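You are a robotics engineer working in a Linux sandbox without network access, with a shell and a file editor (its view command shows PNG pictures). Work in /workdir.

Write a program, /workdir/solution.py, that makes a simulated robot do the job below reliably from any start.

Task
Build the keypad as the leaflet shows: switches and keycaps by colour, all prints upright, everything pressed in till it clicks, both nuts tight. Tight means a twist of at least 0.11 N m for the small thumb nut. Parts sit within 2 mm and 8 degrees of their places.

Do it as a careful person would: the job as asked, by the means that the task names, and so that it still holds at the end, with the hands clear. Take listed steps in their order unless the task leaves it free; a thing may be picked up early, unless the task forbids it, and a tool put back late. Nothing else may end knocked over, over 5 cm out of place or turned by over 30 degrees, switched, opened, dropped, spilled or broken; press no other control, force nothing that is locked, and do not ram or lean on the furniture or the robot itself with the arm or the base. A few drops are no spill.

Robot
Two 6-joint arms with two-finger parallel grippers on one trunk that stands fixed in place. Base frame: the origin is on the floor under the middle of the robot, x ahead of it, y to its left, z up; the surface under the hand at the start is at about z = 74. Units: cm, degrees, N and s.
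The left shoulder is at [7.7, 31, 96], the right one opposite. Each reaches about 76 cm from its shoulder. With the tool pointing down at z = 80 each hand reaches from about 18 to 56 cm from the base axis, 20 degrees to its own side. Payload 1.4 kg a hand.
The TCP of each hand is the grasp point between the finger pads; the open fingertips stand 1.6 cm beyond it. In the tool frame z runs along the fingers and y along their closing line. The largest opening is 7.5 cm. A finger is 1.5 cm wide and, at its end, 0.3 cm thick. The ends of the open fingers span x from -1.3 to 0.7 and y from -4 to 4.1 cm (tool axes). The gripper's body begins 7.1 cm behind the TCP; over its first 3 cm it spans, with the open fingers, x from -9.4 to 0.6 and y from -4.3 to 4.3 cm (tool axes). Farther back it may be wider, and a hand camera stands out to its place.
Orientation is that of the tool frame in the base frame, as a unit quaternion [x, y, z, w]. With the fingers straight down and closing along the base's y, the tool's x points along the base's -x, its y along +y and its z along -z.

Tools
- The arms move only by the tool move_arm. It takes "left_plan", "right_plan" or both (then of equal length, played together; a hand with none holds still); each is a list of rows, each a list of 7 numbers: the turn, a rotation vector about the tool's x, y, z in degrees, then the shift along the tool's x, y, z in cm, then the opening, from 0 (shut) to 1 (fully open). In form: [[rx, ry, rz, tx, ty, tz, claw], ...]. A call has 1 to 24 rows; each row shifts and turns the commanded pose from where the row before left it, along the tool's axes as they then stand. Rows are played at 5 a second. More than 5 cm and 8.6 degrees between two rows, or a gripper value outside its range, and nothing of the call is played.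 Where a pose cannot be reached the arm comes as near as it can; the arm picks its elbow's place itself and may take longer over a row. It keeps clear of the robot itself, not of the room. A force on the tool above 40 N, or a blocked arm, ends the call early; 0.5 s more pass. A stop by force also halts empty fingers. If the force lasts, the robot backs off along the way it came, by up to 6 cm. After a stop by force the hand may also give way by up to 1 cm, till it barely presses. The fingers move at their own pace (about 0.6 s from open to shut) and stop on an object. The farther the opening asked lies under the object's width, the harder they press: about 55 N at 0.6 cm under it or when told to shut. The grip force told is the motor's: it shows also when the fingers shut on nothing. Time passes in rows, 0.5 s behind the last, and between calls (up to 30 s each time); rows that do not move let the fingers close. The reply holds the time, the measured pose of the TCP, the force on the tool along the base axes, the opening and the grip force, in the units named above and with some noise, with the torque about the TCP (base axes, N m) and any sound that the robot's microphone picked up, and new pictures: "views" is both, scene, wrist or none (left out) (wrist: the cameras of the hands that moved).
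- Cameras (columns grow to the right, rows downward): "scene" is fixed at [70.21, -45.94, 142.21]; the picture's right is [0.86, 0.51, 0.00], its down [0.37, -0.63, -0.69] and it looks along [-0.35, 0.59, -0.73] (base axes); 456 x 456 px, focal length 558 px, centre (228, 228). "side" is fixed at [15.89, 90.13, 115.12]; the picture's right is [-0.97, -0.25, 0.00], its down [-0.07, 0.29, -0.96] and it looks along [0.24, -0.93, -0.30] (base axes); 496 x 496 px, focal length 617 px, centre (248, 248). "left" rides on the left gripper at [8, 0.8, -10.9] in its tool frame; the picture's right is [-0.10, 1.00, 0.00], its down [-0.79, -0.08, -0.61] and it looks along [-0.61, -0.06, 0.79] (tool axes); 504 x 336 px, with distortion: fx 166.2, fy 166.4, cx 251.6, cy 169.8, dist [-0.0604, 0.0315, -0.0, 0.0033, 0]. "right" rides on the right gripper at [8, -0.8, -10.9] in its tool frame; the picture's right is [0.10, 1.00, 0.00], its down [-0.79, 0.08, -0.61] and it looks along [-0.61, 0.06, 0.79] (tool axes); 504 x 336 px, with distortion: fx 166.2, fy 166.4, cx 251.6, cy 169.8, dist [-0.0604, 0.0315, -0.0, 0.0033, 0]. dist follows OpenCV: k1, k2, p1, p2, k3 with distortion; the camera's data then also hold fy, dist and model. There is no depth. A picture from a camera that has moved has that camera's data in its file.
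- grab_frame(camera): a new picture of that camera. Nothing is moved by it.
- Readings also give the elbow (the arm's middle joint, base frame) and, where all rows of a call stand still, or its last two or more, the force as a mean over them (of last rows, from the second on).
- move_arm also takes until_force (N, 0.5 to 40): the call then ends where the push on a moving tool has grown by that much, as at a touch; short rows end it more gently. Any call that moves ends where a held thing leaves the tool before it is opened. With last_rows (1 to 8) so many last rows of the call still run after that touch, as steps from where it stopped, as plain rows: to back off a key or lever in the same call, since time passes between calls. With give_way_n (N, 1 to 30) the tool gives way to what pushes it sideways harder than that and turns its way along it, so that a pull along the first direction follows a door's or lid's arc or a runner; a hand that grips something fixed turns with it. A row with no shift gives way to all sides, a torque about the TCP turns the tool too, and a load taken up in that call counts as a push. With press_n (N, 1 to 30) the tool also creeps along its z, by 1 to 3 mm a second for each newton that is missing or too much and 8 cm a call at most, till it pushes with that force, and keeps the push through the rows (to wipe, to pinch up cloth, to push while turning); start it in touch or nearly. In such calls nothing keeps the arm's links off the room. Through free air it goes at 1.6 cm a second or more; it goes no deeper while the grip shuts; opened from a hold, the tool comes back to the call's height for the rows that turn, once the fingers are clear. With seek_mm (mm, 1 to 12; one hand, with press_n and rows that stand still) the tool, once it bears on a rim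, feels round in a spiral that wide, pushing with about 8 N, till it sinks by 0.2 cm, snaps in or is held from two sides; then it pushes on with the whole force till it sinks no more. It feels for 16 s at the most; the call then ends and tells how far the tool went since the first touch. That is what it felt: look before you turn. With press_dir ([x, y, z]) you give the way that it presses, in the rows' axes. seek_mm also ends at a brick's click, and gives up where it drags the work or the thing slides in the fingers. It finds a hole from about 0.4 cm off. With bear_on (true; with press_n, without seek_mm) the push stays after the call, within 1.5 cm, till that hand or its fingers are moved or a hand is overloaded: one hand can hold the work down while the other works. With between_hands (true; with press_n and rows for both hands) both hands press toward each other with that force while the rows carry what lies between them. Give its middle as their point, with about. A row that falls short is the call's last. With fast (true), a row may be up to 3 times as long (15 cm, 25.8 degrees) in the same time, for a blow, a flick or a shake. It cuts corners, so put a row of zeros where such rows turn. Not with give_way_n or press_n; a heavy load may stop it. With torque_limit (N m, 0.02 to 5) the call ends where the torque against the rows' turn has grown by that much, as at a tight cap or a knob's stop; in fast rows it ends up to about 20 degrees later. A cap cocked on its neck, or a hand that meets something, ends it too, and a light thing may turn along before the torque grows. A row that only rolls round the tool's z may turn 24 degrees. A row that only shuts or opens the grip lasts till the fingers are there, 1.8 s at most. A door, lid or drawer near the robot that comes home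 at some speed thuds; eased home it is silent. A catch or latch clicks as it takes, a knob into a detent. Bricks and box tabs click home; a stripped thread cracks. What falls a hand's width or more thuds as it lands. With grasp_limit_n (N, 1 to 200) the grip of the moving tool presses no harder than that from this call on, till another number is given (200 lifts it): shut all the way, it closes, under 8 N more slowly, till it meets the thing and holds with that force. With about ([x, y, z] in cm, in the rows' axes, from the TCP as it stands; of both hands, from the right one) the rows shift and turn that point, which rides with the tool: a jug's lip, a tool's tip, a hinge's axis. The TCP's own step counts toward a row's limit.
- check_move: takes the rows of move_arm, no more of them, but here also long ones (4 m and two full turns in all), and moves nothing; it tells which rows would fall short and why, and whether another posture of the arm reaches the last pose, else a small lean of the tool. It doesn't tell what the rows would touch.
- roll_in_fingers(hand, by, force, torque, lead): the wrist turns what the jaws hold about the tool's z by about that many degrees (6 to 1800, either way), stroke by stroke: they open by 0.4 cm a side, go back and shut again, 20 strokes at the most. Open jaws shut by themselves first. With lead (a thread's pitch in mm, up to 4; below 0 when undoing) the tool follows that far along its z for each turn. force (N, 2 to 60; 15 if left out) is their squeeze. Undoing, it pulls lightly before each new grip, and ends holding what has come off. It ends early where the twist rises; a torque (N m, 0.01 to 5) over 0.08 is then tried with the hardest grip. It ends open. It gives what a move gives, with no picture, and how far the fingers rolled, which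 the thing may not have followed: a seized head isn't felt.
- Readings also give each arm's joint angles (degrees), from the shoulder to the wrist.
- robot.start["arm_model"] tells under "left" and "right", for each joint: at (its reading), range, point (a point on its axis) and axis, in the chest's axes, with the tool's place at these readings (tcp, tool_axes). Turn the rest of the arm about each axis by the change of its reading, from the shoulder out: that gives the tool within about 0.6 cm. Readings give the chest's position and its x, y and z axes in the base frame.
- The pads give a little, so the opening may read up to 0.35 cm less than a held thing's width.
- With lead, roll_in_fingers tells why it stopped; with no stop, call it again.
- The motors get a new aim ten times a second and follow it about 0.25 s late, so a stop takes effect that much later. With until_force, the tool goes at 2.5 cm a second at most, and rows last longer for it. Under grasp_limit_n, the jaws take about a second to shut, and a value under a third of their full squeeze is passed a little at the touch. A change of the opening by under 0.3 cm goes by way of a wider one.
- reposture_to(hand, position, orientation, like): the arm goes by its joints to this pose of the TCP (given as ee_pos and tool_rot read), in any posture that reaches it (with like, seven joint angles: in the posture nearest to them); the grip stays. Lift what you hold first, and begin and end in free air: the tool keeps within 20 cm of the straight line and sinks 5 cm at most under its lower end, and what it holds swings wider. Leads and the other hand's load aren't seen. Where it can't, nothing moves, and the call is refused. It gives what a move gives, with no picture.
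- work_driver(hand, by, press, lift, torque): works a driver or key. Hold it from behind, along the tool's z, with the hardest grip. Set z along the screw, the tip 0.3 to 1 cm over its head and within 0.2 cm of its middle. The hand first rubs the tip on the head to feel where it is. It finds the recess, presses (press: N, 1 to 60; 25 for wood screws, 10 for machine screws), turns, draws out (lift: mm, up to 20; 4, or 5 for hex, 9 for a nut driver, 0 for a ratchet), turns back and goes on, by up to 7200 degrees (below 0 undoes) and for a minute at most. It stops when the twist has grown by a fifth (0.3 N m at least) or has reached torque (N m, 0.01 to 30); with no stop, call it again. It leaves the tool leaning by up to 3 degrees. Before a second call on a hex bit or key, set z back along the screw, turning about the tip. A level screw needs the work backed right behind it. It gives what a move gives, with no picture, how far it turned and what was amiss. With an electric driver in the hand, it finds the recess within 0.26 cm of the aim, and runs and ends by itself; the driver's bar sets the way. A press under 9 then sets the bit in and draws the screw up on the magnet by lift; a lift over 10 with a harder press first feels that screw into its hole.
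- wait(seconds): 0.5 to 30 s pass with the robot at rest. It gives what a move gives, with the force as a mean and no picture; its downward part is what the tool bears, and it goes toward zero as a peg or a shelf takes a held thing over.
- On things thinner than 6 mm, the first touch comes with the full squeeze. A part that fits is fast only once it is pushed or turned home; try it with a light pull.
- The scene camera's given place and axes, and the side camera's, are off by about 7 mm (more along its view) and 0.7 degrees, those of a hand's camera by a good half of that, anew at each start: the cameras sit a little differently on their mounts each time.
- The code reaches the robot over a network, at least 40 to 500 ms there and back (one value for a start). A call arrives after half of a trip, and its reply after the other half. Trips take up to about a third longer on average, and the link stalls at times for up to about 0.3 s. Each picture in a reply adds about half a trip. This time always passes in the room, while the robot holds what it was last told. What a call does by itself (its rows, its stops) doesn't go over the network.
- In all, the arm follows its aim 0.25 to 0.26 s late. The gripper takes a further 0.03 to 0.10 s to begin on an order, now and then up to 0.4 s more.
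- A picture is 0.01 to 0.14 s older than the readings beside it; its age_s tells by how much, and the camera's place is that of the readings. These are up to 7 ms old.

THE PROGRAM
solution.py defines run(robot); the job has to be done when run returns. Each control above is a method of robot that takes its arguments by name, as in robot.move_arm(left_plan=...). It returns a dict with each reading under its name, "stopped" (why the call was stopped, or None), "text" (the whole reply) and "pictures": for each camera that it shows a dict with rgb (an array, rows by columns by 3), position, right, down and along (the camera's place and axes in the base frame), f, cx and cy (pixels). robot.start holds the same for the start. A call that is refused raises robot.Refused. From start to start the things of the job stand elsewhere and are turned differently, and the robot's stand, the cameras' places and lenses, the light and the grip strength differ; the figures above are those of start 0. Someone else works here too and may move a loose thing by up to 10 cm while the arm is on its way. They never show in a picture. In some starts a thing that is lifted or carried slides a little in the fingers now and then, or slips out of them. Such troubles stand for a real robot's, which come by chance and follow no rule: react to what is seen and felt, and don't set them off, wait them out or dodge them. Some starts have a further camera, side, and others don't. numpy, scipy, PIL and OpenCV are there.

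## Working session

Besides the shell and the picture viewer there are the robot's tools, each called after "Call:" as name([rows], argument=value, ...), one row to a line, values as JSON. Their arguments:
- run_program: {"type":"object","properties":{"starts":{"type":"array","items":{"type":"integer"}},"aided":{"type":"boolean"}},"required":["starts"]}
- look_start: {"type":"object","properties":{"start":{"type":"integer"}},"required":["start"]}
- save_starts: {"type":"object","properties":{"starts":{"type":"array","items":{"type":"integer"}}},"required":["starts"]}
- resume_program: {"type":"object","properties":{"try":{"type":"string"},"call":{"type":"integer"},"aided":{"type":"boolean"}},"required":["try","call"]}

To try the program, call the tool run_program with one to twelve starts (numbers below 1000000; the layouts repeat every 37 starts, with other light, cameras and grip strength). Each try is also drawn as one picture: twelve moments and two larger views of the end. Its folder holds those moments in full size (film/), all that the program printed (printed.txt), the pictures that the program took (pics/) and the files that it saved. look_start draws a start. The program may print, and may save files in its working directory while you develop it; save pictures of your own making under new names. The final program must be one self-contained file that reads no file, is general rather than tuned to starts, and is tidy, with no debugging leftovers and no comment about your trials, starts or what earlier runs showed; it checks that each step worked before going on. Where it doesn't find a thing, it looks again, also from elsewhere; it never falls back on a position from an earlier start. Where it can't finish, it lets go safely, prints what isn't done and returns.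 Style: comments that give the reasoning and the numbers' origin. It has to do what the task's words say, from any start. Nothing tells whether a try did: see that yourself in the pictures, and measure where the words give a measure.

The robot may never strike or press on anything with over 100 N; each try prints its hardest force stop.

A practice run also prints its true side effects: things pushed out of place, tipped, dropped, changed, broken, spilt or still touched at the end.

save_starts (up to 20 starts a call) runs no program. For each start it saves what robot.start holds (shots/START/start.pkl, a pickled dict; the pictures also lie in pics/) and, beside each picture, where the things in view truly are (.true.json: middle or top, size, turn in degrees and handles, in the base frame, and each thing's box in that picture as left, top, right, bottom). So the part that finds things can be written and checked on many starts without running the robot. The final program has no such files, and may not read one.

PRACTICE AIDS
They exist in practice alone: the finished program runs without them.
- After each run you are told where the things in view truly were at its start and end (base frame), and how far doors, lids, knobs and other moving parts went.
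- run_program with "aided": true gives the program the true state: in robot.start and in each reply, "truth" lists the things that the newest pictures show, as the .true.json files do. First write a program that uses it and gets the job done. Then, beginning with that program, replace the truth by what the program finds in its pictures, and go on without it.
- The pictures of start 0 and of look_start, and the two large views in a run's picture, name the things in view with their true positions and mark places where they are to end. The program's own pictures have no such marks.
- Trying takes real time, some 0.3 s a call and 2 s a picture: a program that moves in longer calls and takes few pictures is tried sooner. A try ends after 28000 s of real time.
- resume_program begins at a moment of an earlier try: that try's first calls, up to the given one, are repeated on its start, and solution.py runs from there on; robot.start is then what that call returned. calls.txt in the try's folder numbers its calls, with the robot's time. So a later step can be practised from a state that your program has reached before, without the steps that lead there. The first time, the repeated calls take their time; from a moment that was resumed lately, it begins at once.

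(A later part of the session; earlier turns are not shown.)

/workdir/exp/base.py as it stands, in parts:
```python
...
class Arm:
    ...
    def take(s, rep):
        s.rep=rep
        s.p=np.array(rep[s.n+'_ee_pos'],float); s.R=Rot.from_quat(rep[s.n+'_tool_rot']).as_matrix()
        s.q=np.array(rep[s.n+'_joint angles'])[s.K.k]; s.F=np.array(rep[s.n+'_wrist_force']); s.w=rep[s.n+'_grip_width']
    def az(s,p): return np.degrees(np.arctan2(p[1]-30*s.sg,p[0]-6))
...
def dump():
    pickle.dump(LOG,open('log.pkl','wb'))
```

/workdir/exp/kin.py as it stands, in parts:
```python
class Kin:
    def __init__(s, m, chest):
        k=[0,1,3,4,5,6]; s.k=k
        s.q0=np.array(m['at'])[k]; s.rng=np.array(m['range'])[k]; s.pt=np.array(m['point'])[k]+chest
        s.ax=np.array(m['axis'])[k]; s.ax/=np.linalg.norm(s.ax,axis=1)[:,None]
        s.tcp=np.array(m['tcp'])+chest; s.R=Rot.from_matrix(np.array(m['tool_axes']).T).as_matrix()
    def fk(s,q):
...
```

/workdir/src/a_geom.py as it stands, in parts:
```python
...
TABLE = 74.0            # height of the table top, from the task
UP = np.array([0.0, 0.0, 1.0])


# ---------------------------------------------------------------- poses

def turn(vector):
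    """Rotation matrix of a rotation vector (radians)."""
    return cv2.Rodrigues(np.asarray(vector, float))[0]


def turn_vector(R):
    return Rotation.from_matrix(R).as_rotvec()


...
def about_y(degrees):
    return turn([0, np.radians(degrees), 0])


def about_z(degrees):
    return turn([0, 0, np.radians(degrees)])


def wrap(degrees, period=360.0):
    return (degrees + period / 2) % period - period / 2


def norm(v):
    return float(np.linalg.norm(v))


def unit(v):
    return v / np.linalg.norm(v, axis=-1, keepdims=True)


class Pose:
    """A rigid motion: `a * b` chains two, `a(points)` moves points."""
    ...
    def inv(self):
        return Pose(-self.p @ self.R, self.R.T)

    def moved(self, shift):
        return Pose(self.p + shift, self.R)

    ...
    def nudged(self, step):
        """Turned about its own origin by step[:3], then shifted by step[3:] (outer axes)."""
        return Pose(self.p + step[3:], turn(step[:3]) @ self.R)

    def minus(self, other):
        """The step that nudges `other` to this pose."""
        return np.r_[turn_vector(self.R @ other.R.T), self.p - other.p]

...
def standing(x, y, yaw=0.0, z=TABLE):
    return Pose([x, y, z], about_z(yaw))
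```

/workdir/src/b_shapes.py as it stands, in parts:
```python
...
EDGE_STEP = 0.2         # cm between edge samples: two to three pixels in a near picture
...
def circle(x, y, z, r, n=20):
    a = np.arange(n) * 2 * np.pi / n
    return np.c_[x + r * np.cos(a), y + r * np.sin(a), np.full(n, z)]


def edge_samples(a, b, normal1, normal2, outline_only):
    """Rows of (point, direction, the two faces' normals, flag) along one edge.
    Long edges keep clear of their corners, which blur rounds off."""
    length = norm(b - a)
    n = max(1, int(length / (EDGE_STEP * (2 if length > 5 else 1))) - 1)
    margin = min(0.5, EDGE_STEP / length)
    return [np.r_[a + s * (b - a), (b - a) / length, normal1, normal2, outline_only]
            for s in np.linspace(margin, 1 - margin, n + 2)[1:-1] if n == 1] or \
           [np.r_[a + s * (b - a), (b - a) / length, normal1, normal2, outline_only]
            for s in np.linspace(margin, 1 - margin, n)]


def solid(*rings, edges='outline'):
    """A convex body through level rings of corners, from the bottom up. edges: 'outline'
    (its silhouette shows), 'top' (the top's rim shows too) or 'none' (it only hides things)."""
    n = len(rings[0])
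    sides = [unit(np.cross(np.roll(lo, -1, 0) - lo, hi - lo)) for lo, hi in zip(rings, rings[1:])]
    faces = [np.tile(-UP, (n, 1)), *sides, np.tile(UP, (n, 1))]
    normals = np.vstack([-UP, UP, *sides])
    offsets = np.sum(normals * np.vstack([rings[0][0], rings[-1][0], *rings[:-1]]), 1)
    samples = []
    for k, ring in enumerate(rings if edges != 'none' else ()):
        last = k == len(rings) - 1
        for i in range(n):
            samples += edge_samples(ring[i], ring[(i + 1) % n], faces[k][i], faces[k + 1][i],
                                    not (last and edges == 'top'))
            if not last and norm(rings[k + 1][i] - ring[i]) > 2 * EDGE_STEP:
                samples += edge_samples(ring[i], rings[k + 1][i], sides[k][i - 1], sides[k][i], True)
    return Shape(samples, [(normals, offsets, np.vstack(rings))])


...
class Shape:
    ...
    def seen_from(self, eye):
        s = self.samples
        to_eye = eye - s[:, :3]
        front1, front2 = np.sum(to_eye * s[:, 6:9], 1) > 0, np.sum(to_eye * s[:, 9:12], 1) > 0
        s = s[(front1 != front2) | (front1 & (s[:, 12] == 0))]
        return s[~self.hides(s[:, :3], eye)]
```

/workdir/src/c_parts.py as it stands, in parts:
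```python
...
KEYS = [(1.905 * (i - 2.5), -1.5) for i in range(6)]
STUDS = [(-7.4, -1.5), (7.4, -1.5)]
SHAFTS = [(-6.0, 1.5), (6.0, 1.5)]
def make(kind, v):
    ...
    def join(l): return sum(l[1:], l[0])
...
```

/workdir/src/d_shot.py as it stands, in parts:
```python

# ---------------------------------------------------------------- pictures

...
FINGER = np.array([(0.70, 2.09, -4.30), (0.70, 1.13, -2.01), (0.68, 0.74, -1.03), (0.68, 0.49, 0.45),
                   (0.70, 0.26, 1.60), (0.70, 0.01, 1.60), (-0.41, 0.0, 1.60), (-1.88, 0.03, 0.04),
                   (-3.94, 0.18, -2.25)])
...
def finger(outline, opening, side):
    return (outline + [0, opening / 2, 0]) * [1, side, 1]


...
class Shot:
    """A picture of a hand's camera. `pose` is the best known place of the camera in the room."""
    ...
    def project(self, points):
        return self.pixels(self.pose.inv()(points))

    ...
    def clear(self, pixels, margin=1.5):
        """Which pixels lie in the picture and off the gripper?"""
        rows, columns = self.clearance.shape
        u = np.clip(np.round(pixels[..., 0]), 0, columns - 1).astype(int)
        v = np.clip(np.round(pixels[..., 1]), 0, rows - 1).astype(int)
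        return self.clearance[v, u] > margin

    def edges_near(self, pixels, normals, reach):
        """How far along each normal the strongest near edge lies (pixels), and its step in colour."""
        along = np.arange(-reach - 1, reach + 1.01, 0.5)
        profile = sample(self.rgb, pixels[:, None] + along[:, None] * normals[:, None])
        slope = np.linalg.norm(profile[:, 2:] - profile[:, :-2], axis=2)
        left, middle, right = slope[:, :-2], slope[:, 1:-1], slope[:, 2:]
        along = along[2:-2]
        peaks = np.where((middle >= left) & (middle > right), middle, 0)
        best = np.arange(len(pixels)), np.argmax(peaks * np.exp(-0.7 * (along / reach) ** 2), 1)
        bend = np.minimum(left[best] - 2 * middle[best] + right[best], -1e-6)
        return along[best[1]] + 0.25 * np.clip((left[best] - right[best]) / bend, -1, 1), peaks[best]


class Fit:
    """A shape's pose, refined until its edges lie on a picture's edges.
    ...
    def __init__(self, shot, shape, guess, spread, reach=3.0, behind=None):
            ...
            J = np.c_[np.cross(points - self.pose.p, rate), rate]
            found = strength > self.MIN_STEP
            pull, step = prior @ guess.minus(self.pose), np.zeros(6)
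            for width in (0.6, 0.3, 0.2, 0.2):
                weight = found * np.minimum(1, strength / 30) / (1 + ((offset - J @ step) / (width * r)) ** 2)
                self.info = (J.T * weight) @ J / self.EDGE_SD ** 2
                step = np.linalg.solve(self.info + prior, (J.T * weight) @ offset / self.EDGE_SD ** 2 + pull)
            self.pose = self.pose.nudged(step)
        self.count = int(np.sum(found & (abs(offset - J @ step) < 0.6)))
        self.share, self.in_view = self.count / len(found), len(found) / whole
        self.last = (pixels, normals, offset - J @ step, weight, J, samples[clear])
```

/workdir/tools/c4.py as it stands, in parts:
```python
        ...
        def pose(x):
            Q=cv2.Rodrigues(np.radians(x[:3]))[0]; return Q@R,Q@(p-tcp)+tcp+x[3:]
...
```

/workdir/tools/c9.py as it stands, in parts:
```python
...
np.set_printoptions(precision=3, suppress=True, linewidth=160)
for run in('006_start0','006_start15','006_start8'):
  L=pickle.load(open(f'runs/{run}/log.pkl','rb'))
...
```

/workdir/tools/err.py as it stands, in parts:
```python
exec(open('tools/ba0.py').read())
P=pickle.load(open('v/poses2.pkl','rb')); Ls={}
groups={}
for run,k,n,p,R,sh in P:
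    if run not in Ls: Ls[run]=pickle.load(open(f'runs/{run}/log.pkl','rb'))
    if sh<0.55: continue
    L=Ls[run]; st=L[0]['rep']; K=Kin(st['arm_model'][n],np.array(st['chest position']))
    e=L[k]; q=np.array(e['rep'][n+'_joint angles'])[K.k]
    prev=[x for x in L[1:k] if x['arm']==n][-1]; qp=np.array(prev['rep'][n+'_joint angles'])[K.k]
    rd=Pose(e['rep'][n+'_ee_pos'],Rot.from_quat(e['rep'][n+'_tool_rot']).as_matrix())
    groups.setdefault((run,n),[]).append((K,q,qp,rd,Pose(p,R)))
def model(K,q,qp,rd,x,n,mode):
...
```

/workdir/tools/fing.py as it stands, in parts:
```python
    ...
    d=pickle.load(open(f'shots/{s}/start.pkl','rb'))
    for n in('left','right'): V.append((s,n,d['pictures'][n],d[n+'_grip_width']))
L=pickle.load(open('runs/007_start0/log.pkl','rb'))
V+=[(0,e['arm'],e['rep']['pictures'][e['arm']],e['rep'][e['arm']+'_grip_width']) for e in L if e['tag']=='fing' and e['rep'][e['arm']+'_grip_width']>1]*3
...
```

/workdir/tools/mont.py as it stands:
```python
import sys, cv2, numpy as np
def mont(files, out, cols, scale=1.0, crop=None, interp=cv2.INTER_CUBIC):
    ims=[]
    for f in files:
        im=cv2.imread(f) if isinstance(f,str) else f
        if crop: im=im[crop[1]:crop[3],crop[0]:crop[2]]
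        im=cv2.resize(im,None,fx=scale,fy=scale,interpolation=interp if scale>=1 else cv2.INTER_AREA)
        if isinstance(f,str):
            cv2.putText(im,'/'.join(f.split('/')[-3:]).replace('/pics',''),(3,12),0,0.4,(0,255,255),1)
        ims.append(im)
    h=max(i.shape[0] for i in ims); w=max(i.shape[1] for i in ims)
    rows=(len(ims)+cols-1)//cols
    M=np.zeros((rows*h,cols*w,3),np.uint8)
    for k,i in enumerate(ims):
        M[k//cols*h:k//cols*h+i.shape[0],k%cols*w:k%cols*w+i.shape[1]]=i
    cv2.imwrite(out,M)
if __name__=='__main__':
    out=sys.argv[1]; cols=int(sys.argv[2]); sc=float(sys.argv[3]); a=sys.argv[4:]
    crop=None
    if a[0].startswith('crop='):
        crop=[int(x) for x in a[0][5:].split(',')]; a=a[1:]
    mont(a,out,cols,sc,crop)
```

```bash
cd /workdir
cat > src/e_arm.py <<'E'


# ---------------------------------------------------------------- the arms

DOWN = np.diag([-1.0, 1.0, -1.0])       # fingers straight down, closing along y
FULL_OPENING = 7.5
# Where the hand cameras ride on the tool by design (place in cm, turn in degrees).
MOUNTS = {'left': ((8.01, 0.775, -10.835), (-28.47, -31.36, 91.76)),
          'right': ((8.01, -0.777, -10.84), (-30.59, -27.71, 81.10))}
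MOUNT_SPREAD = np.r_[np.full(3, 0.005), np.full(3, 0.3)]


class Chain:
    """The six joints of an arm, from the robot's own model."""

    JOINTS = [0, 1, 3, 4, 5, 6]         # the model's third joint is a dummy

    def __init__(self, model, chest):
        self.zero = np.array(model['at'])[self.JOINTS]
        self.low, self.high = np.array(model['range'])[self.JOINTS].T
        self.points = chest(np.array(model['point'])[self.JOINTS])
        self.axes = unit(np.array(model['axis'])[self.JOINTS]) @ chest.R.T
        self.tool = chest * Pose(model['tcp'], Rotation.from_matrix(np.array(model['tool_axes']).T).as_matrix())

    def forward(self, joints):
        """The tool's pose, and how it is nudged by one degree of each joint."""
        R, p, axes, points = np.eye(3), np.zeros(3), [], []
        for axis, point, angle in zip(self.axes, self.points, np.radians(joints - self.zero)):
            axes.append(R @ axis)
            points.append(R @ point + p)
            R = R @ turn(axis * angle)
            p = points[-1] - R @ point
        tool = Pose(p, R) * self.tool
        return tool, np.radians(np.c_[axes, np.cross(axes, tool.p - points)].T)

    def inverse(self, pose, joints):
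        """Joint angles for a pose, by damped least squares, and by how much they miss it (cm)."""
        weight = np.array([20, 20, 20, 1, 1, 1])
        for _ in range(30):
            tool, J = self.forward(joints)
            miss, J = pose.minus(tool) * weight, J * weight[:, None]
            if norm(miss) < 0.002:
                break
            step = np.linalg.solve(J.T @ J + 3e-4 * np.eye(6), J.T @ miss)
            joints = np.clip(joints + step * min(1, 25 / abs(step).max()), self.low, self.high)
        return joints, norm(miss)


class Arm:
    """One arm. Its methods speak of the tool's true pose; `errors` links that to the readings.

    errors: per joint an offset, a part that grows with the angle and a part that grows with
    the weight's lever (degrees); then a shift of the shoulder and a nudge of the camera."""

    SPREAD = np.r_[np.full(6, 3.0), np.full(12, 1.0), np.full(3, 0.3)]
    MIDDLE = np.array([0, 35, 85, 55, 90, 0.0])      # a usual working posture

    def __init__(self, robot, name):
        start = robot.start
        self.robot, self.name, self.side = robot, name, 1 if name == 'left' else -1
        self.chain = Chain(start['arm_model'][name], Pose(start['chest position'], np.array(start['chest axes']).T))
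        self.shoulder = self.chain.points[0]
        self.design = Pose(MOUNTS[name][0], turn(np.radians(MOUNTS[name][1])))
        self.errors = np.zeros(27)
        self.note(start)
        self.aim, self.claw = self.read, min(1.0, self.opening / FULL_OPENING)
        self.heard = ''

    def note(self, reply):
        self.reply = reply
        self.read = Pose(reply[self.name + '_ee_pos'], Rotation.from_quat(reply[self.name + '_tool_rot']).as_matrix())
        self.joints = np.array(reply[self.name + '_joint angles'])[Chain.JOINTS]
        self.opening = reply[self.name + '_grip_width']
        self.force = np.array(reply[self.name + '_wrist_force'])

    @property
    def mount(self):
        return self.design.nudged(self.errors[21:])

    @property
    def tool(self):
        return self.corrected(self.read, self.joints)[0]

    def corrected(self, read, joints):
        """The true pose for a reading, and how it is nudged by each of the errors but the camera's."""
        told, J = self.chain.forward(joints)
        parts = np.c_[np.eye(6), np.diag((joints - self.MIDDLE) / 60), np.diag(np.degrees(J[5]) / 30)]
        true, J = self.chain.forward(joints + parts @ self.errors[:18])
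        return (true * told.inv() * read).moved(self.errors[18:21]), np.c_[J @ parts, np.eye(6)[:, 3:]]

    def bearing(self, point):
        return float(np.degrees(np.arctan2(*(point - self.shoulder)[1::-1])))

    def solve(self, pose):
        """The reading and the joint angles at which the tool truly has this pose (None: out of reach)."""
        bearing = self.bearing(pose.p)
        roll = wrap(np.degrees(np.arctan2(-pose.R[0, 1], pose.R[1, 1])) - bearing)
        joints = self.MIDDLE + self.side * np.array([-bearing, 0, 0, 0, 0, np.clip(roll, -110, 110)])
        read = pose
        for _ in range(3):
            joints, miss = self.chain.inverse(read, joints)
            if miss > 3:
                break
            read = read * self.corrected(read, joints)[0].inv() * pose
        return (read, joints) if miss < 0.02 else (None, None)

    def call(self, rows, **options):
        """Play rows, in as many calls as that takes, and keep track of the commanded pose."""
        rows = [[float(x) for x in row] for row in rows]
        self.heard = ''
        for k in range(0, len(rows), 24):
            self.note(self.robot.move_arm(**{self.name + '_plan': rows[k:k + 24]}, views='none', **options))
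            self.heard += self.reply['text']
            for row in rows[k:k + 24]:
                self.aim = self.aim * Pose(row[3:6], turn(np.radians(row[:3])))
            if self.reply['stopped']:
                break
        lag = self.aim.minus(self.read)
        if self.reply['stopped'] or norm(lag[3:]) > 1.5 or norm(lag[:3]) > 0.05:
            self.aim = self.read
        return not self.reply['stopped']

    def rows_to(self, read, joints, pace):
        """Rows along a straight line. The turn follows the joints, so the wrist never rolls past its end."""
        first = self.chain.inverse(self.aim, self.joints)[0]
        n = int(max(1, np.ceil(norm(read.p - self.aim.p) / pace)))
        while True:
            ways = [self.aim.R, *[self.chain.forward(first + (joints - first) * k / n)[0].R for k in range(1, n)], read.R]
            turns = [np.degrees(turn_vector(a.T @ b)) for a, b in zip(ways, ways[1:])]
            if max(map(norm, turns)) < 8.3 * max(1, pace / 5):
                return [[*t, *((read.p - self.aim.p) @ R / n), self.claw] for t, R in zip(turns, ways)]
            n += 1

    def move(self, pose, opening=None, pace=4.5, rest=0, **options):
        """Go straight to a pose, `pace` cm a row at most. Tells whether nothing stopped the arm."""
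        read, joints = self.solve(pose)
        if read is None:
            raise Trouble(f'the {self.name} hand cannot reach {pose.p.round(1)}')
        if opening is not None:
            self.claw = min(1.0, opening / FULL_OPENING)
        rows = self.rows_to(read, joints, pace) + [[0] * 6 + [self.claw]] * rest
        return self.call(rows, **options, **({'fast': True} if pace > 5 else {}))

    def shift(self, step, pace=4.5, rest=0, **options):
        """Nudge the commanded pose by a shift, or by a turn and a shift (room axes)."""
        step = np.r_[np.zeros(6 - len(step)), step]
        n = int(max(1, np.ceil(norm(step[3:]) / pace), np.ceil(norm(step[:3]) / 0.14)))
        poses = [self.aim.nudged(step * k / n) for k in range(n + 1)]
        rows = [[*np.degrees(turn_vector(d.R)), *d.p, self.claw] for d in (a.inv() * b for a, b in zip(poses, poses[1:]))]
        return self.call(rows + [[0] * 6 + [self.claw]] * rest, **options)

    def grip(self, opening, **options):
        self.claw = min(1.0, opening / FULL_OPENING)
        self.call([[0] * 6 + [self.claw]] * 2, **options)

    def look(self):
        reply = self.robot.grab_frame(camera=self.name)
        return self.shot_of(reply['pictures'][self.name])

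    def shot_of(self, picture):
        shot = Shot(picture, self.mount, self.opening)
        shot.arm, shot.read, shot.joints, shot.slip = self, self.read, self.joints, np.zeros(6)
        shot.pose = self.tool * self.mount
        return shot

    def find_mount(self, shot):
        """Fit the fingers' outline in a picture: that tells how the camera truly sits on the tool."""
        ends = np.array([(a, b) for side in (-1, 1) for outline in [finger(FINGER, shot.opening, side)[::-side]]
                         for a, b in zip(outline, outline[1:])])
        edges = np.array([s[:6] for a, b in ends for s in edge_samples(a, b, UP, UP, False)])[::2]
        nudge, prior = np.zeros(6), np.diag(MOUNT_SPREAD ** -2)
        for reach in (10, 7, 5, 4, 3, 2, 2, 1.5, 1.5):
            def seen(step, points=edges[:, :3]):
                return shot.pixels(self.design.nudged(nudge + step).inv()(points))
            pixels = seen(0)
            normals = unit((seen(0, edges[:, :3] + 0.01 * edges[:, 3:]) - pixels)[:, ::-1] * [1, -1])
            offset, strength = shot.edges_near(pixels, normals, reach, rising=True)
            J = np.stack([np.sum((seen(1e-4 * e) - pixels) * normals, 1) * 1e4 for e in np.eye(6)], 1)
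            weight = (strength > 20) / (1 + (offset / (0.3 * reach)) ** 2) / Fit.EDGE_SD ** 2
            info = (J.T * weight) @ J + prior
            nudge = nudge + np.linalg.solve(info, (J.T * weight) @ offset - prior @ nudge)
        self.errors[21:], self.mount_fit = nudge, (nudge, info)
        return float(np.mean((strength > 20) & (abs(offset) < 0.6)))
E
python - <<'E'
import re
p='/workdir/src/a_geom.py'; s=open(p).read()
s=s.replace('''UP = np.array([0.0, 0.0, 1.0])
''','''UP = np.array([0.0, 0.0, 1.0])


class Trouble(Exception):
    """A step did not work out."""
''')
open(p,'w').write(s)
p='/workdir/src/b_shapes.py'; s=open(p).read()
a=s.index('    n = max(1, int(length'); b=s.index('def solid')
s=s[:a]+'''    n = max(1, int(length / (EDGE_STEP * (2 if length > 5 else 1))) - 1)
    places = np.linspace(EDGE_STEP, length - EDGE_STEP, n) / length if n > 1 else [0.5]
    return [np.r_[a + s * (b - a), (b - a) / length, normal1, normal2, outline_only] for s in places]


'''+s[b:]
open(p,'w').write(s)
p='/workdir/src/d_shot.py'; s=open(p).read()
s=s.replace('''    def edges_near(self, pixels, normals, reach):
        """How far along each normal the strongest near edge lies (pixels), and its step in colour."""''','''    def edges_near(self, pixels, normals, reach, rising=False):
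        """How far along each normal the strongest near edge lies (pixels), and its step in colour.
        rising: only edges from dark to bright count."""''')
s=s.replace('''        slope = np.linalg.norm(profile[:, 2:] - profile[:, :-2], axis=2)
''','''        change = profile[:, 2:] - profile[:, :-2]
        slope = np.maximum(change.sum(2), 0) / 3 ** 0.5 if rising else np.linalg.norm(change, axis=2)
''')
s=s.replace('''        self.count = int(''','''        self.pull = (J.T * weight) @ (offset - J @ step) / self.EDGE_SD ** 2
        self.count = int(''')
open(p,'w').write(s)
E
cat > src/f_world.py <<'E'


# ---------------------------------------------------------------- what is where

UPRIGHT = np.array([0.002, 0.002, 1.0, 10.0, 10.0, 0.01])      # spread of a thing that stands on the table
ANYHOW = np.array([0.3, 0.3, 1.0, 10.0, 10.0, 2.0])            # and of one that may lie on something
SLIP = np.r_[np.full(3, 0.003), np.full(3, 0.07)]              # what the arm's model leaves unexplained


class Thing:
    def __init__(self, kind, pose, colour=None):
        self.kind, self.colour, self.shape = kind, colour, SHAPES[kind]
        self.name = f'{colour} {kind}' if colour else kind
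        self.spread = ANYHOW if kind in ('board', 'plate') else UPRIGHT
        self.pose = self.first = pose


def lever(arm_of_force):
    """Carries a nudge about one point over to a point that far from it."""
    x, y, z = arm_of_force
    A = np.eye(6)
    A[3:, :3] = [[0, z, -y], [-z, 0, x], [y, -x, 0]]
    return A


def both(R):
    return np.kron(np.eye(2), R)


class Sighting:
    """A fit of a thing in a picture, kept in the camera's axes."""

    def __init__(self, shot, thing, fit):
        self.shot, self.thing, self.pose = shot, thing, shot.pose.inv() * fit.pose
        B = both(shot.pose.R)
        self.info, self.pull, self.misfit = B.T @ fit.info @ B, B.T @ fit.pull, 0.0


def adjust(arms, sightings, rounds=3):
    """Find the arms' errors and the things' poses that agree best with all sightings (Gauss-Newton)."""
    shots = list(dict.fromkeys(s.shot for s in sightings))
    things = list(dict.fromkeys(s.thing for s in sightings))
    ends = np.cumsum([27] * len(arms) + [6] * len(shots + things))
    at = {key: np.arange(a, b) for key, a, b in zip([*arms, *shots, *things], [0, *ends], ends)}
    for k in range(rounds + 1):
        H, g, rates = np.zeros((ends[-1], ends[-1])), np.zeros(ends[-1]), {}

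        def expect(index, miss, info):
            H[np.ix_(index, index)] += info
            g[index] += info @ miss
        for arm in arms:
            expect(at[arm][:21], -arm.errors[:21], np.diag(Arm.SPREAD ** -2))
            expect(at[arm][21:], arm.mount_fit[0] - arm.errors[21:], arm.mount_fit[1])
        for thing in things:
            expect(at[thing], thing.first.minus(thing.pose), np.diag(thing.spread ** -2))
        for shot in shots:
            expect(at[shot], -shot.slip, np.diag(SLIP ** -2))
            tool, J = shot.arm.corrected(shot.read, shot.joints)
            shot.pose = tool.nudged(shot.slip) * shot.arm.mount
            A = lever(shot.pose.p - tool.p)
            rates[shot] = np.c_[A @ J, both(tool.R), A]
        if k == rounds:
            return
        for s in sightings:
            B = both(s.shot.pose.R.T)
            J = B @ np.c_[np.eye(6), -lever(s.thing.pose.p - s.shot.pose.p) @ rates[s.shot]]
            miss = s.pose.minus(s.shot.pose.inv() * s.thing.pose)
            s.misfit = miss @ s.info @ miss + 2 * miss @ s.pull
            weight = 1 / (1 + max(s.misfit, 0) / 60) if k else 1.0
            index = np.r_[at[s.thing], at[s.shot.arm], at[s.shot]]
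            H[np.ix_(index, index)] += weight * J.T @ s.info @ J
            g[index] += weight * J.T @ (s.info @ miss + s.pull)
        step = np.linalg.solve(H, g)
        for arm in arms:
            arm.errors += step[at[arm]]
        for shot in shots:
            shot.slip = shot.slip + step[at[shot]]
        for thing in things:
            thing.pose = thing.pose.nudged(step[at[thing]])
E
echo "SHAPES = {k: make(k, v) for k, v in DIMS.items()}" >> src/c_parts.py
cat > tools/lib.py <<'E'
import glob,pickle,sys,json,time,os
sys.path.insert(0,'/workdir/tools')
from mont import mont
for f in sorted(glob.glob('/workdir/src/*.py')): exec(compile(open(f).read(),f,'exec'))
np.set_printoptions(precision=2, suppress=True, linewidth=170)
exec(open('/workdir/exp/dbg.py').read())
class FakeRobot:
    def __init__(s,start): s.start=start
E
cat > exp/dbg.py <<'E'
import pickle,time,os
np.set_printoptions(precision=2, suppress=True, linewidth=170)
def kind_of(name):
    for k,w in(('base','base'),('board','board'),('plate','plate'),('nut','nut'),('knob','knob'),('display','display'),('controller','controller'),('switch','key switch'),('cap','keycap')):
        if w in name: return k
def draw(shot,items,sc=2,crop=None):
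    im=cv2.resize(shot.rgb[:,:,::-1].astype(np.uint8),None,fx=sc,fy=sc,interpolation=cv2.INTER_CUBIC)
    for sh,pose,*col in items:
        s=sh.seen_from(pose.inv()(shot.pose.p)); u=shot.project(pose(s[:,:3]))
        for a in u[shot.clear(u)]: cv2.circle(im,tuple(np.round((a+0.5)*sc-0.5).astype(int)),0 if sc<4 else 1,col[0] if col else(255,0,255),-1)
    return im if crop is None else im[crop[1]*sc:crop[3]*sc,crop[0]*sc:crop[2]*sc]
def truth_things(T):
    return [Thing(kind_of(t['name']),standing(*t['centre'][:2],t['yaw'],t['foot_top_z'][0]),t['name'].split()[0] if 'key' in t['name'].split()[1][:3] else None) for t in T if kind_of(t['name'])]
def say(*a):
    open('log.txt','a').write(' '.join(f'{x:.2f}' if isinstance(x,float) else str(x) for x in a)+'\n')
def ps(P): return f'[{P.p[0]:.2f} {P.p[1]:.2f} {P.p[2]:.2f} yaw {P.yaw:.1f} tilt {P.tilt:.1f}]'
E
cat > tools/cal1.py <<'E'
exec(open('/workdir/tools/lib.py').read())
P=pickle.load(open('v/poses2.pkl','rb'))
for run in('006_start0','006_start15','006_start8'):
    L=pickle.load(open(f'runs/{run}/log.pkl','rb')); st=L[0]['rep']; rob=FakeRobot(st)
    arms={n:Arm(rob,n) for n in('left','right')}
    for n,a in arms.items(): print(n,a.find_mount(a.shot_of(st['pictures'][n])),a.errors[21:])
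    things=truth_things(st['truth']); S=[]
    t=time.time()
    for r,k,n,p,R,sh in P:
        if r!=run or sh<0.55: continue
        a=arms[n]; a.note(L[k]['rep']); shot=a.shot_of(L[k]['rep']['pictures'][n]); shot.pose=Pose(p,R)
        for th in things:
            f=Fit(shot,th.shape,th.pose,[0.01,0.01,0.05,0.2,0.2,0.1],3)
            if f.share>0.55 and f.count>10 and f.in_view>0.4: S.append(Sighting(shot,th,f))
    print(len(S),time.time()-t); adjust(list(arms.values()),S,6); print(time.time()-t)
    for n,a in arms.items(): print(n,repr(a.errors.round(3)))
    sl=np.array([s.slip for s in dict.fromkeys(s.shot for s in S)]); print('slip',np.degrees(sl[:,:3].std(0)),sl[:,3:].std(0),'misfit',np.percentile([s.misfit for s in S],[25,50,75,90]))
    print(np.array([th.pose.minus(th.first)*[57,57,57,1,1,1] for th in things])[:6])
    pickle.dump({n:a.errors for n,a in arms.items()},open(f'v/err_{run}.pkl','wb'))
E
python tools/cal1.py
```

```text
left 0.9811320754716981 [ 0.    0.    0.   -0.14 -0.52  0.17]
right 1.0 [-0.   -0.    0.    0.01  0.   -0.37]
245 1.2118473052978516
1.469797134399414
left array([ 1.58,  0.39,  0.12, -1.71,  3.8 ,  0.13, -0.97,  0.11, -0.23, -0.04, -0.34, -0.04,  0.  ,  0.36, -0.6 , -0.61, -1.08, -0.06, -0.01, -0.09,  0.24,  0.  ,  0.  ,
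        0.  , -0.15, -0.47,  0.17])
right array([ 0.84,  1.78,  0.31, -1.33,  2.42,  3.52, -0.56,  0.81, -0.32, -0.17, -0.38, -0.03,  0.  ,  1.71, -0.65, -0.91, -1.1 , -0.47, -0.  ,  0.08, -0.05, -0.  ,  0.  ,
       -0.  , -0.02, -0.  , -0.37])
slip [0.28 0.11 0.14] [0.06 0.05 0.1 ] misfit [ 1.91  4.02  9.4  22.62]
[[ 0.11 -0.29 -0.35  0.45  0.15  0.21]
 [-0.17 -1.14 -0.53  0.44  0.24 -0.17]
 [-0.06 -0.73  0.15  0.42  0.17 -0.27]
 [-0.01 -0.01 -0.72  0.4   0.05  0.01]
 [ 0.    0.03 -3.28  0.37  0.07 -0.01]
 [ 0.01 -0.01  4.46  0.29  0.15 -0.03]]
left 0.9433962264150944 [-0.01 -0.    0.   -0.25  0.27 -0.3 ]
right 0.9622641509433962 [-0.   -0.   -0.   -0.11 -0.1  -0.16]
281 1.347877025604248
1.6326439380645752
left array([-0.4 , -0.85, -1.02, -0.64, -0.04,  1.5 , -0.13, -0.01,  0.49,  0.05,  0.01,  0.01,  0.  , -0.81, -1.05, -0.5 , -0.85,  0.05,  0.01,  0.02, -0.07, -0.01,  0.01,
        0.01, -0.33,  0.34, -0.31])
right array([ 0.97, -0.67,  0.01, -1.86,  1.6 , -0.37, -0.74, -0.26, -0.2 , -0.74,  0.19,  0.  ,  0.  , -0.37, -0.15, -0.33, -1.53, -0.15, -0.02, -0.02,  0.07, -0.  , -0.01,
       -0.  , -0.1 , -0.1 , -0.12])
slip [0.14 0.16 0.15] [0.06 0.07 0.07] misfit [ 1.81  4.11  8.57 32.68]
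[[ 0.17 -0.49  0.24  0.67 -0.01  0.21]
 [ 0.06 -0.92  0.39  0.6  -0.05 -0.05]
 [-0.04 -0.2   0.7   0.67 -0.05 -0.09]
 [-0.01  0.01  2.62  0.54 -0.    0.01]
 [-0.03  0.    5.78  0.58 -0.09 -0.01]
 [-0.   -0.01 -1.59  0.69  0.03 -0.03]]
left 0.9056603773584906 [-0.    0.   -0.   -0.13 -0.03 -0.29]
right 0.9433962264150944 [-0.   -0.    0.    0.05 -0.06  0.43]
240 1.1747231483459473
1.4151744842529297
left array([ 0.57, -1.54,  1.06,  4.13,  3.28,  2.87, -0.61,  0.08, -0.77, -0.66,  0.08,  0.  ,  0.  , -0.55,  1.1 , -1.66, -1.2 , -0.02,  0.03, -0.06, -0.65,  0.  ,  0.  ,
        0.  , -0.14,  0.04, -0.3 ])
right array([ 0.64, -0.34, -0.46,  1.8 , -0.04,  1.46, -0.17,  0.43,  0.26, -0.38,  0.37, -0.05,  0.  , -0.07, -0.73, -0.4 , -1.75,  0.33, -0.01,  0.05, -0.26, -0.  ,  0.  ,
        0.  , -0.  , -0.04,  0.43])
slip [0.14 0.16 0.18] [0.13 0.07 0.06] misfit [ 1.55  3.38  7.53 30.42]
[[ 0.5  -0.5   0.25 -1.17  0.63  0.17]
 [-0.05 -0.67  0.59 -1.3   0.43  0.03]
 [ 0.05 -0.03  0.53 -1.07  0.47 -0.07]
 [-0.02  0.01 -3.95 -1.41  0.71  0.01]
 [ 0.01  0.03  1.88 -1.26  0.33  0.02]
 [ 0.01  0.01  8.99 -1.    0.74 -0.  ]]
```

```bash
cd /workdir; cat > tools/dims.py <<'E'
exec(open('/workdir/tools/lib.py').read())
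P={(r,k):Pose(p,R) for r,k,n,p,R,sh in pickle.load(open('v/poses2.pkl','rb')) if sh>0.55}
sets=[]
for runs in(('006_start0','007_start0'),('006_start15',),('006_start8',)):
    Ls=[pickle.load(open(f'runs/{run}/log.pkl','rb')) for run in runs]; st=Ls[0][0]['rep']; rob=FakeRobot(st)
    arms={n:Arm(rob,n) for n in('left','right')}
    for n,a in arms.items(): a.find_mount(a.shot_of(st['pictures'][n]))
    things=truth_things(st['truth']); shots=[]
    for th in things: th.spread=th.spread.copy(); th.spread[3:5]=0.1; th.spread[2]=0.02
    for run,L in zip(runs,Ls):
        for k,e in enumerate(L):
            if (run,k) in P or (run[2]=='7' and 'c' in e):
                a=arms[e['arm']]; a.note(e['rep']); s=a.shot_of(e['rep']['pictures'][e['arm']]); s.known=(run,k) in P; s.tag=e['tag']; s.c=e.get('c')
                if s.known: s.pose=P[run,k]
                shots.append(s)
    sets.append((arms,things,shots))
V={k:np.array(v,float) for k,v in DIMS.items()}; V0={k:v.copy() for k,v in V.items()}
for it in range(8):
    SH={k:make(k,v) for k,v in V.items()}; acc={k:[] for k in V}
    for arms,things,shots in sets:
        S=[]
        for th in things: th.shape=SH[th.kind]
        for s in shots:
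            if not s.known:
                if it==0: continue
                s.pose=s.arm.corrected(s.read,s.joints)[0]*s.arm.mount
                world=sum((t.shape.at(t.pose) for t in things[1:]),things[0].shape.at(things[0].pose)); p=s.pose.p
                f=Fit(s,world.at(Pose(-p)),Pose(p),[0.01]*3+[0.3]*3,4.5); s.pose=(f.pose*Pose(-p)).inv()*s.pose
                if f.share<0.4: continue
                s.known=True
            for th in things:
                f=Fit(s,th.shape,th.pose,[0.01,0.01,0.05,0.1,0.1,0.1],3)
                if f.share>0.4 and f.count>10 and f.in_view>0.3: S.append(Sighting(s,th,f))
        adjust(list(arms.values()),S,4)
        for q in S:
            s,th=q.shot,q.thing
            f=Fit(s,th.shape,th.pose,[1e-5]*6,2 if it>2 else 3)
            if f.count>8: acc[th.kind].append((s,th,f.last,f.share))
    for k,v in V.items():
        if not acc[k]: continue
        base=SH[k].samples; index={r.tobytes():i for i,r in enumerate(base)}; D=[]
        for j in range(len(v)):
            for h in(1e-5,-1e-5):
                m=make(k,v+h*np.eye(len(v))[j]).samples
                if m.shape==base.shape: D.append((m[:,:3]-base[:,:3])/h); break
            else: D.append(0*base[:,:3])
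        D=np.array(D); ths=list(dict.fromkeys(a[1] for a in acc[k])); N=len(v)+6*len(ths); H=np.zeros((N,N)); g=np.zeros(N)
        for s,th,(px,nn,res,w,J,sm),_ in acc[k]:
            ii=[index[r.tobytes()] for r in sm]; Jv=np.einsum('vna,na->nv',D[:,ii]@th.pose.R.T,J[:,3:]); A=np.c_[Jv,J]; o=len(v)+6*ths.index(th); ix=np.r_[:len(v),o:o+6]
            H[np.ix_(ix,ix)]+=(A.T*w)@A/0.2; g[ix]+=(A.T*w)@res/0.2
        pr=np.r_[np.full(len(v),0.1),np.concatenate([t.spread*[1,1,1,1,1,0.2] for t in ths])]**-2; g[:len(v)]+=pr[:len(v)]*(V0[k]-v)
        d=np.linalg.solve(H+np.diag(pr),g); V[k]=v+d[:len(v)]
        for i,t in enumerate(ths): t.pose=t.pose.nudged(d[len(v)+6*i:][:6])
        if it in(0,7): print(it,k,len(acc[k]),'share %.2f'%np.mean([a[3] for a in acc[k]]),V[k].round(2).tolist())
for arms,things,shots in sets:
    sl=np.array([s.slip for s in shots if s.known]); print('slip',np.degrees(sl[:,:3].std(0)),sl[:,3:].std(0)); print(np.array([th.pose.minus(th.first)*[57,57,57,1,1,1] for th in things])[:3])
arms,things,shots=sets[0]
pickle.dump({n:a.errors for n,a in arms.items()},open('v/err0.pkl','wb'))
ims=[]
for s in shots:
    if s.c is not None and s.known:
        u=s.project(s.c[None])[0].astype(int); u=np.clip(u,[32,26],[472,310]); c=(u[0]-32,u[1]-26,u[0]+32,u[1]+26)
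        ims.append(draw(s,[(t.shape,t.pose) for t in things],4,c))
mont(ims[:30],'v/a.png',6,1.0)
E
time python tools/dims.py
```

```text
0 plate 46 share 0.96 [1.4, 1.28, 0.21, -2.2, 3.0, 1.01, 2.3, 3.07, 1.79, 0.0]
0 board 46 share 0.80 [0.13, 0.22, 0.21, 1.2, 0.66, 16.8, 5.59]
0 base 73 share 0.59 [0.06, 17.75, 5.6, 1.28, 8.73, 0.36, 5.58, 1.79, 0.19, 3.17]
0 cap 171 share 0.91 [1.78, 0.92, 1.55, 1.04, 1.46]
0 switch 174 share 0.77 [1.25, 0.45, 1.54, 1.13, 1.32, 0.69]
0 nut 92 share 0.71 [0.79, 1.01, 0.21, 0.19, 1.09]
0 knob 86 share 0.82 [0.97, 1.33, 0.95, 1.49, 0.79]
0 display 51 share 0.63 [3.04, 1.01, 0.8, 3.98, 1.89, 1.2]
0 controller 56 share 0.69 [3.01, 1.65, 1.13, 3.36, 1.75, 1.22, 1.34, 0.68, 0.84, 1.49, -0.01]
7 plate 54 share 0.95 [1.4, 1.27, 0.21, -2.2, 2.98, 0.99, 2.3, 3.05, 1.78, 0.0]
7 board 56 share 0.81 [0.09, 0.21, 0.22, 1.2, 0.66, 16.77, 5.58]
7 base 94 share 0.76 [-0.05, 17.67, 5.55, 1.43, 8.75, 0.34, 5.56, 1.97, 0.17, 2.96]
7 cap 220 share 0.84 [1.79, 1.04, 1.47, 1.04, 1.48]
7 switch 245 share 0.78 [1.23, 0.34, 1.48, 1.09, 1.34, 0.69]
7 nut 140 share 0.87 [0.79, 0.99, 0.23, 0.24, 1.06]
7 knob 147 share 0.86 [0.96, 1.32, 0.96, 1.46, 0.79]
7 display 75 share 0.88 [2.91, 0.87, 0.46, 3.9, 1.81, 1.22]
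7 controller 84 share 0.75 [3.03, 1.71, 1.17, 3.35, 1.68, 1.23, 1.33, 0.64, 0.82, 1.44, -0.02]
slip [0.22 0.12 0.2 ] [0.07 0.08 0.08]
[[ 0.02  0.16 -0.15  0.05  0.01  0.24]
 [-0.1  -0.19 -0.37  0.02  0.04 -0.01]
 [-0.01 -0.15  0.37  0.06 -0.03 -0.11]]
slip [0.15 0.1  0.15] [0.06 0.07 0.08]
[[ 0.07 -0.21  0.03  0.03 -0.01  0.22]
 [ 0.03 -0.45  0.17  0.04  0.02 -0.03]
 [ 0.   -0.3   0.47  0.02  0.02 -0.13]]
slip [0.16 0.17 0.2 ] [0.12 0.08 0.07]
[[ 0.35 -0.21 -0.24  0.    0.05  0.2 ]
 [ 0.05 -0.34 -0.02  0.01 -0.01  0.04]
 [ 0.06 -0.22  0.01  0.    0.06 -0.11]]
real	1m21.470s
user	1m20.331s
sys	0m0.719s
```

View /workdir/v/a.png

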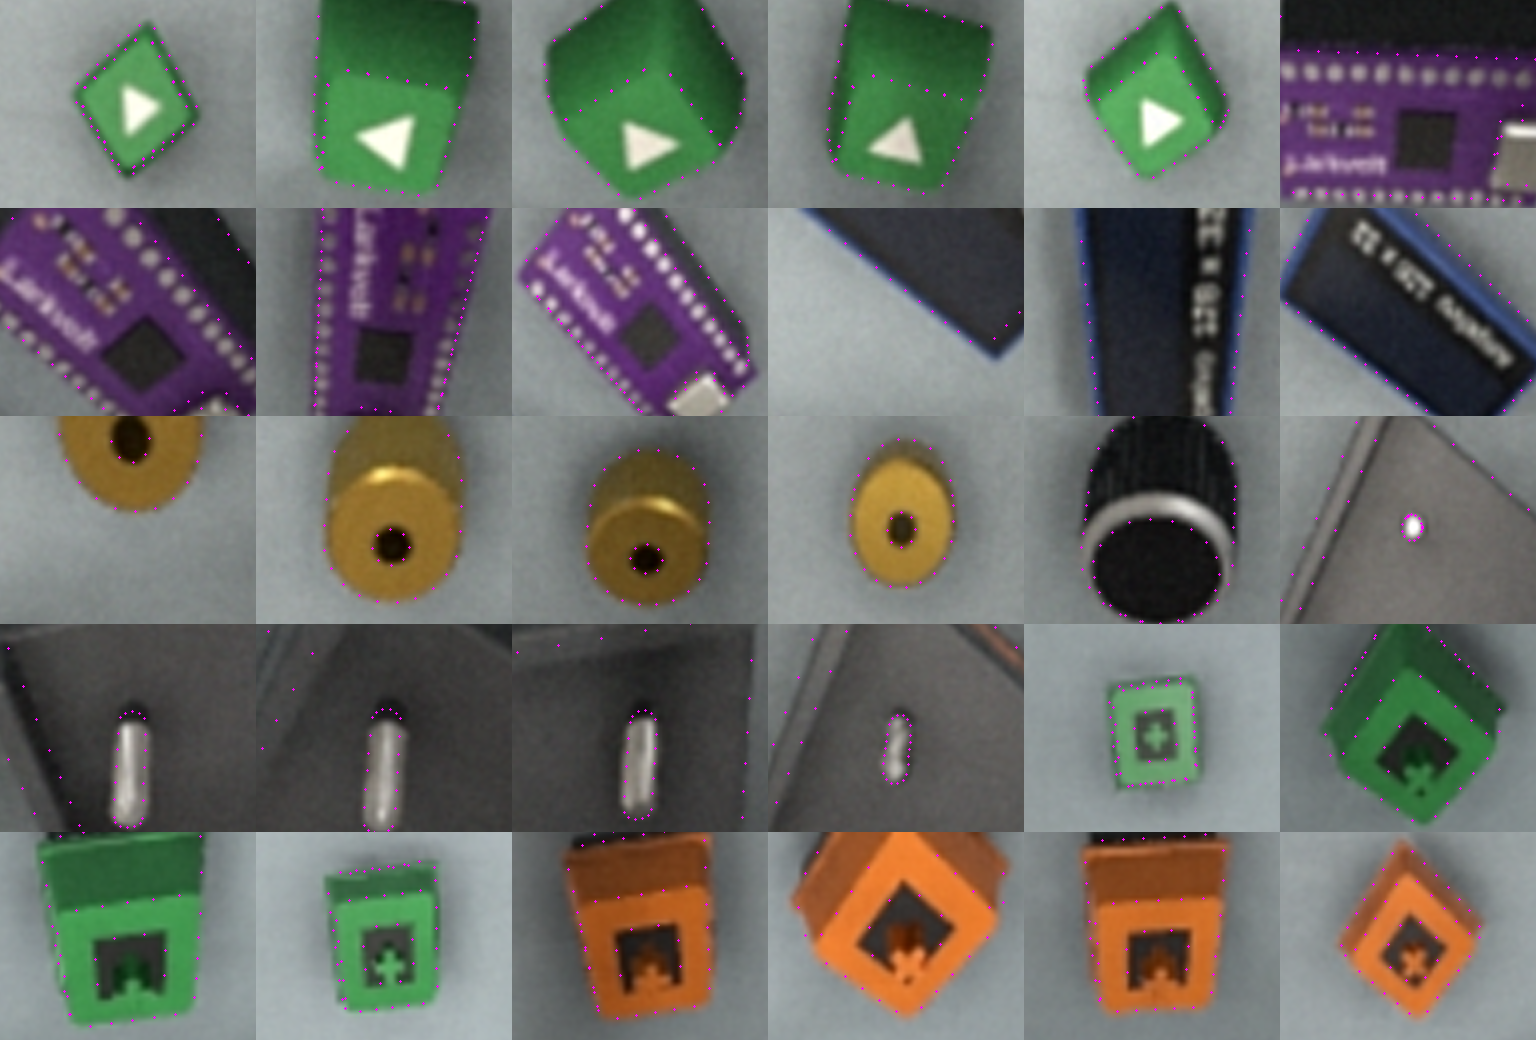

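```bash
cd /workdir; python - <<'E'
import re
p='src/c_parts.py'; s=open(p).read()
a=s.index('DIMS ='); b=s.index('SHAPES =')
s=s[:a]+'''DIMS = dict(plate=[1.4,1.28,0.21,-2.2,3.0,1.0,2.3,3.06,1.79,0], board=[0.14,0.21,0.22,1.2,0.68,16.8,5.6], base=[0.17,17.72,5.57,1.65,8.72,0.34,5.57,2.2,0.18,3.2],
    cap=[1.79,0.9,1.55,1.07,1.44], switch=[1.25,0.45,1.54,1.12,1.33,0.69], nut=[0.79,1.02,0.22,0.1,1.08], knob=[0.97,1.33,0.96,1.48,0.79],
    display=[2.91,0.87,0.6,3.92,1.83,1.22], controller=[3.0,1.7,1.13,3.35,1.72,1.23,1.33,0.66,0.83,1.47,0])
'''+s[b:]
s=s.replace("t = 0.5","t = 0.4")
open(p,'w').write(s)
E
cat > tools/reach.py <<'E'
exec(open('/workdir/tools/lib.py').read())
st=pickle.load(open('shots/0/start.pkl','rb')); arms={n:Arm(FakeRobot(st),n) for n in('left','right')}
def need(pt,yaw,z):
    best=99
    for a in arms.values():
        for o in(0,180):
            for t in(0,8,16,24,32,40):
                if t>=best: break
                R=about_z(yaw+o)@about_y(-t)@DOWN
                if a.solve(Pose([*pt[:2],z],R))[0] is not None and a.solve(Pose([*pt[:2],z+3],R))[0] is not None: best=t
    return best
for s in range(37):
    T={}
    for f in glob.glob(f'shots/{s}/pics/*.true.json'):
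        d=json.load(open(f)); 
        for t in (d if isinstance(d,list) else d['things']): T.setdefault(t['name'],t)
    b=T['keypad base']; B=standing(*b['centre'][:2],b['yaw'])
    f=lambda n:(f"({T[n]['centre'][0]:.0f},{T[n]['centre'][1]:.0f},y{wrap(T[n]['yaw']-b['yaw']):.0f},t{T[n]['tilt']},z{T[n]['foot_top_z'][0]-74:.1f})" if n in T else '')
    print(s,b['centre'][:2],b['yaw'],[need(B([x,y,0]),b['yaw'],78) for x,y in [(0,0),*STUDS,KEYS[2],KEYS[3],(-2.2,1.5),(2.3,1.5),*SHAFTS]],f('keypad circuit board'),f('switch plate'))
E
python tools/reach.py
```

```text
0 [35.6, 3.5] -77.0 [0, 0, 0, 0, 0, 0, 0, 0, 0] (24,17,y155,t0,z1.2) (23,-5,y-25,t0,z1.2)
1 [46.0, 2.8] -90.0 [0, 0, 0, 0, 0, 0, 8, 0, 0] (31,17,y-5,t0,z1.2) (36,-11,y13,t4,z0.4)
2 [35.3, 6.0] -90.0 [0, 0, 0, 0, 0, 0, 0, 0, 0] (20,17,y1,t0,z1.2) (44,16,y-4,t0,z0.0)
3 [36.0, -7.2] -90.0 [0, 0, 0, 0, 0, 0, 0, 0, 0] (22,-8,y167,t0,z1.2) (34,-23,y-76,t6,z0.0)
4 [41.6, 3.8] -87.0 [0, 0, 0, 0, 0, 0, 0, 0, 0] (57,2,y174,t6,z0.0) (25,-11,y-4,t4,z0.5)
5 [52.1, 9.0] -91.0 [0, 0, 0, 0, 0, 0, 0, 0, 0] (39,16,y14,t0,z1.2) (41,-8,y-87,t12,z0.4)
6 [46.5, -8.2] -93.0 [0, 0, 0, 0, 0, 0, 0, 8, 0] (30,4,y11,t0,z1.2) (57,-15,y-9,t0,z0.0)
7 [52.2, 10.1] 176.0 [8, 24, 0, 8, 8, 16, 0, 24, 0] (31,19,y118,t0,z1.2) (53,-9,y-35,t8,z0.0)
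8 [42.0, 6.9] -85.0 [0, 0, 0, 0, 0, 0, 0, 0, 0] (29,18,y-5,t0,z1.2) (28,-7,y-1,t0,z1.2)
9 [46.0, 7.8] -90.0 [0, 0, 0, 0, 0, 0, 0, 0, 0] (32,16,y-178,t4,z0.5) (44,-10,y-117,t8,z0.0)
10 [47.1, 8.7] -90.0 [0, 0, 0, 0, 0, 0, 0, 0, 8] (30,23,y2,t8,z0.0) (32,-4,y1,t0,z1.2)
11 [38.3, 9.2] -74.0 [0, 0, 0, 0, 0, 0, 0, 0, 0] (26,11,y176,t16,z0.0) (30,-11,y67,t14,z0.0)
12 [45.1, -6.7] 178.0 [0, 16, 0, 0, 0, 0, 0, 8, 0] (28,7,y102,t0,z1.2) (24,-12,y-87,t18,z0.0)
13 [33.6, 9.6] -98.0 [0, 0, 0, 0, 0, 0, 0, 0, 0] (20,20,y-5,t0,z1.2) (33,-7,y88,t0,z1.1)
14 [38.8, -8.9] -92.0 [0, 0, 0, 0, 0, 0, 0, 0, 0] (37,-24,y-92,t0,z1.1) (23,1,y-14,t5,z0.5)
15 [41.0, -2.2] -90.0 [0, 0, 0, 0, 0, 0, 0, 0, 0] (28,7,y9,t0,z1.2) (29,-13,y-6,t0,z1.2)
16 [37.2, 12.2] -87.0 [0, 0, 0, 0, 0, 0, 0, 0, 0] (23,26,y-4,t0,z1.2) (24,-2,y175,t3,z0.5)
17 [39.8, 8.7] -102.0 [0, 0, 0, 0, 0, 0, 0, 0, 0] (29,15,y12,t0,z1.2) (51,-9,y-85,t0,z0.0)
18 [46.0, 2.8] -90.0 [0, 0, 0, 0, 0, 0, 8, 0, 0] (33,12,y-8,t0,z1.2) (38,-12,y-89,t9,z0.4)
19 [48.7, -2.7] 82.0 [0, 0, 0, 8, 0, 0, 0, 0, 0] (27,13,y-178,t19,z0.0) (35,-18,y-85,t1,z1.1)
20 [36.0, -7.2] -90.0 [0, 0, 0, 0, 0, 0, 0, 0, 0] (47,-15,y161,t6,z0.0) (26,-26,y-72,t3,z0.9)
21 [36.0, 2.8] -90.0 [0, 0, 0, 0, 0, 0, 0, 0, 0] (51,4,y11,t7,z0.0) (30,-15,y84,t1,z1.1)
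22 [36.0, 12.8] -90.0 [0, 0, 0, 0, 0, 0, 0, 0, 0] (20,24,y-167,t18,z0.0) (25,-1,y-15,t6,z0.0)
23 [46.0, 7.8] -90.0 [0, 0, 0, 0, 0, 0, 0, 0, 0] (34,18,y0,t0,z1.2) (55,-6,y179,t0,z1.1)
24 [36.0, -2.2] -90.0 [0, 0, 0, 0, 0, 0, 0, 0, 0] (21,-0,y-153,t4,z0.5) (43,-18,y-100,t8,z0.0)
25 [36.5, 9.3] -89.0 [0, 0, 0, 0, 0, 0, 0, 0, 0] (29,-8,y-95,t10,z0.4) (51,20,y-13,t15,z0.0)
26 [41.0, 7.8] -90.0 [0, 0, 0, 0, 0, 0, 0, 0, 0] (30,16,y-173,t16,z0.0) (28,-4,y-28,t0,z1.2)
27 [46.0, 7.8] -90.0 [0, 0, 0, 0, 0, 0, 0, 0, 0] (32,18,y-24,t0,z1.2) (32,-4,y6,t0,z1.2)
28 [41.4, 4.3] -87.0 [0, 0, 0, 0, 0, 0, 0, 0, 0] (25,2,y-31,t4,z0.5) (33,-16,y67,t2,z0.9)
29 [43.6, -1.3] -77.0 [0, 0, 0, 0, 0, 0, 0, 0, 0] (31,11,y-18,t0,z1.2) (32,-12,y174,t0,z1.2)
30 [49.1, -7.5] -86.0 [0, 0, 0, 0, 0, 0, 0, 0, 0] (31,1,y-180,t0,z1.2) (38,-27,y91,t7,z0.0)
31 [42.4, 10.2] -90.0 [0, 0, 0, 0, 0, 0, 0, 0, 0] (24,16,y-144,t0,z1.2) (40,-9,y-68,t1,z1.1)
32 [46.1, 3.4] -90.0 [0, 0, 0, 0, 0, 0, 8, 0, 0] (32,11,y17,t0,z1.2) (32,-14,y159,t0,z1.2)
33 [41.0, 2.8] -90.0 [0, 0, 0, 0, 0, 0, 0, 0, 0] (29,20,y108,t0,z1.1) (40,-14,y119,t1,z1.1)
34 [44.8, -1.2] 105.0 [0, 0, 0, 0, 0, 0, 0, 0, 0] (57,1,y169,t0,z0.0) (32,-12,y170,t0,z1.2)
35 [44.1, 3.7] -94.0 [0, 0, 0, 0, 0, 0, 0, 0, 0] (32,15,y16,t0,z1.2) (43,-10,y-85,t5,z0.0)
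36 [35.8, 11.8] -90.0 [0, 0, 0, 0, 0, 0, 0, 0, 0] (22,26,y-7,t0,z1.2) (41,-5,y-84,t14,z0.0)
```

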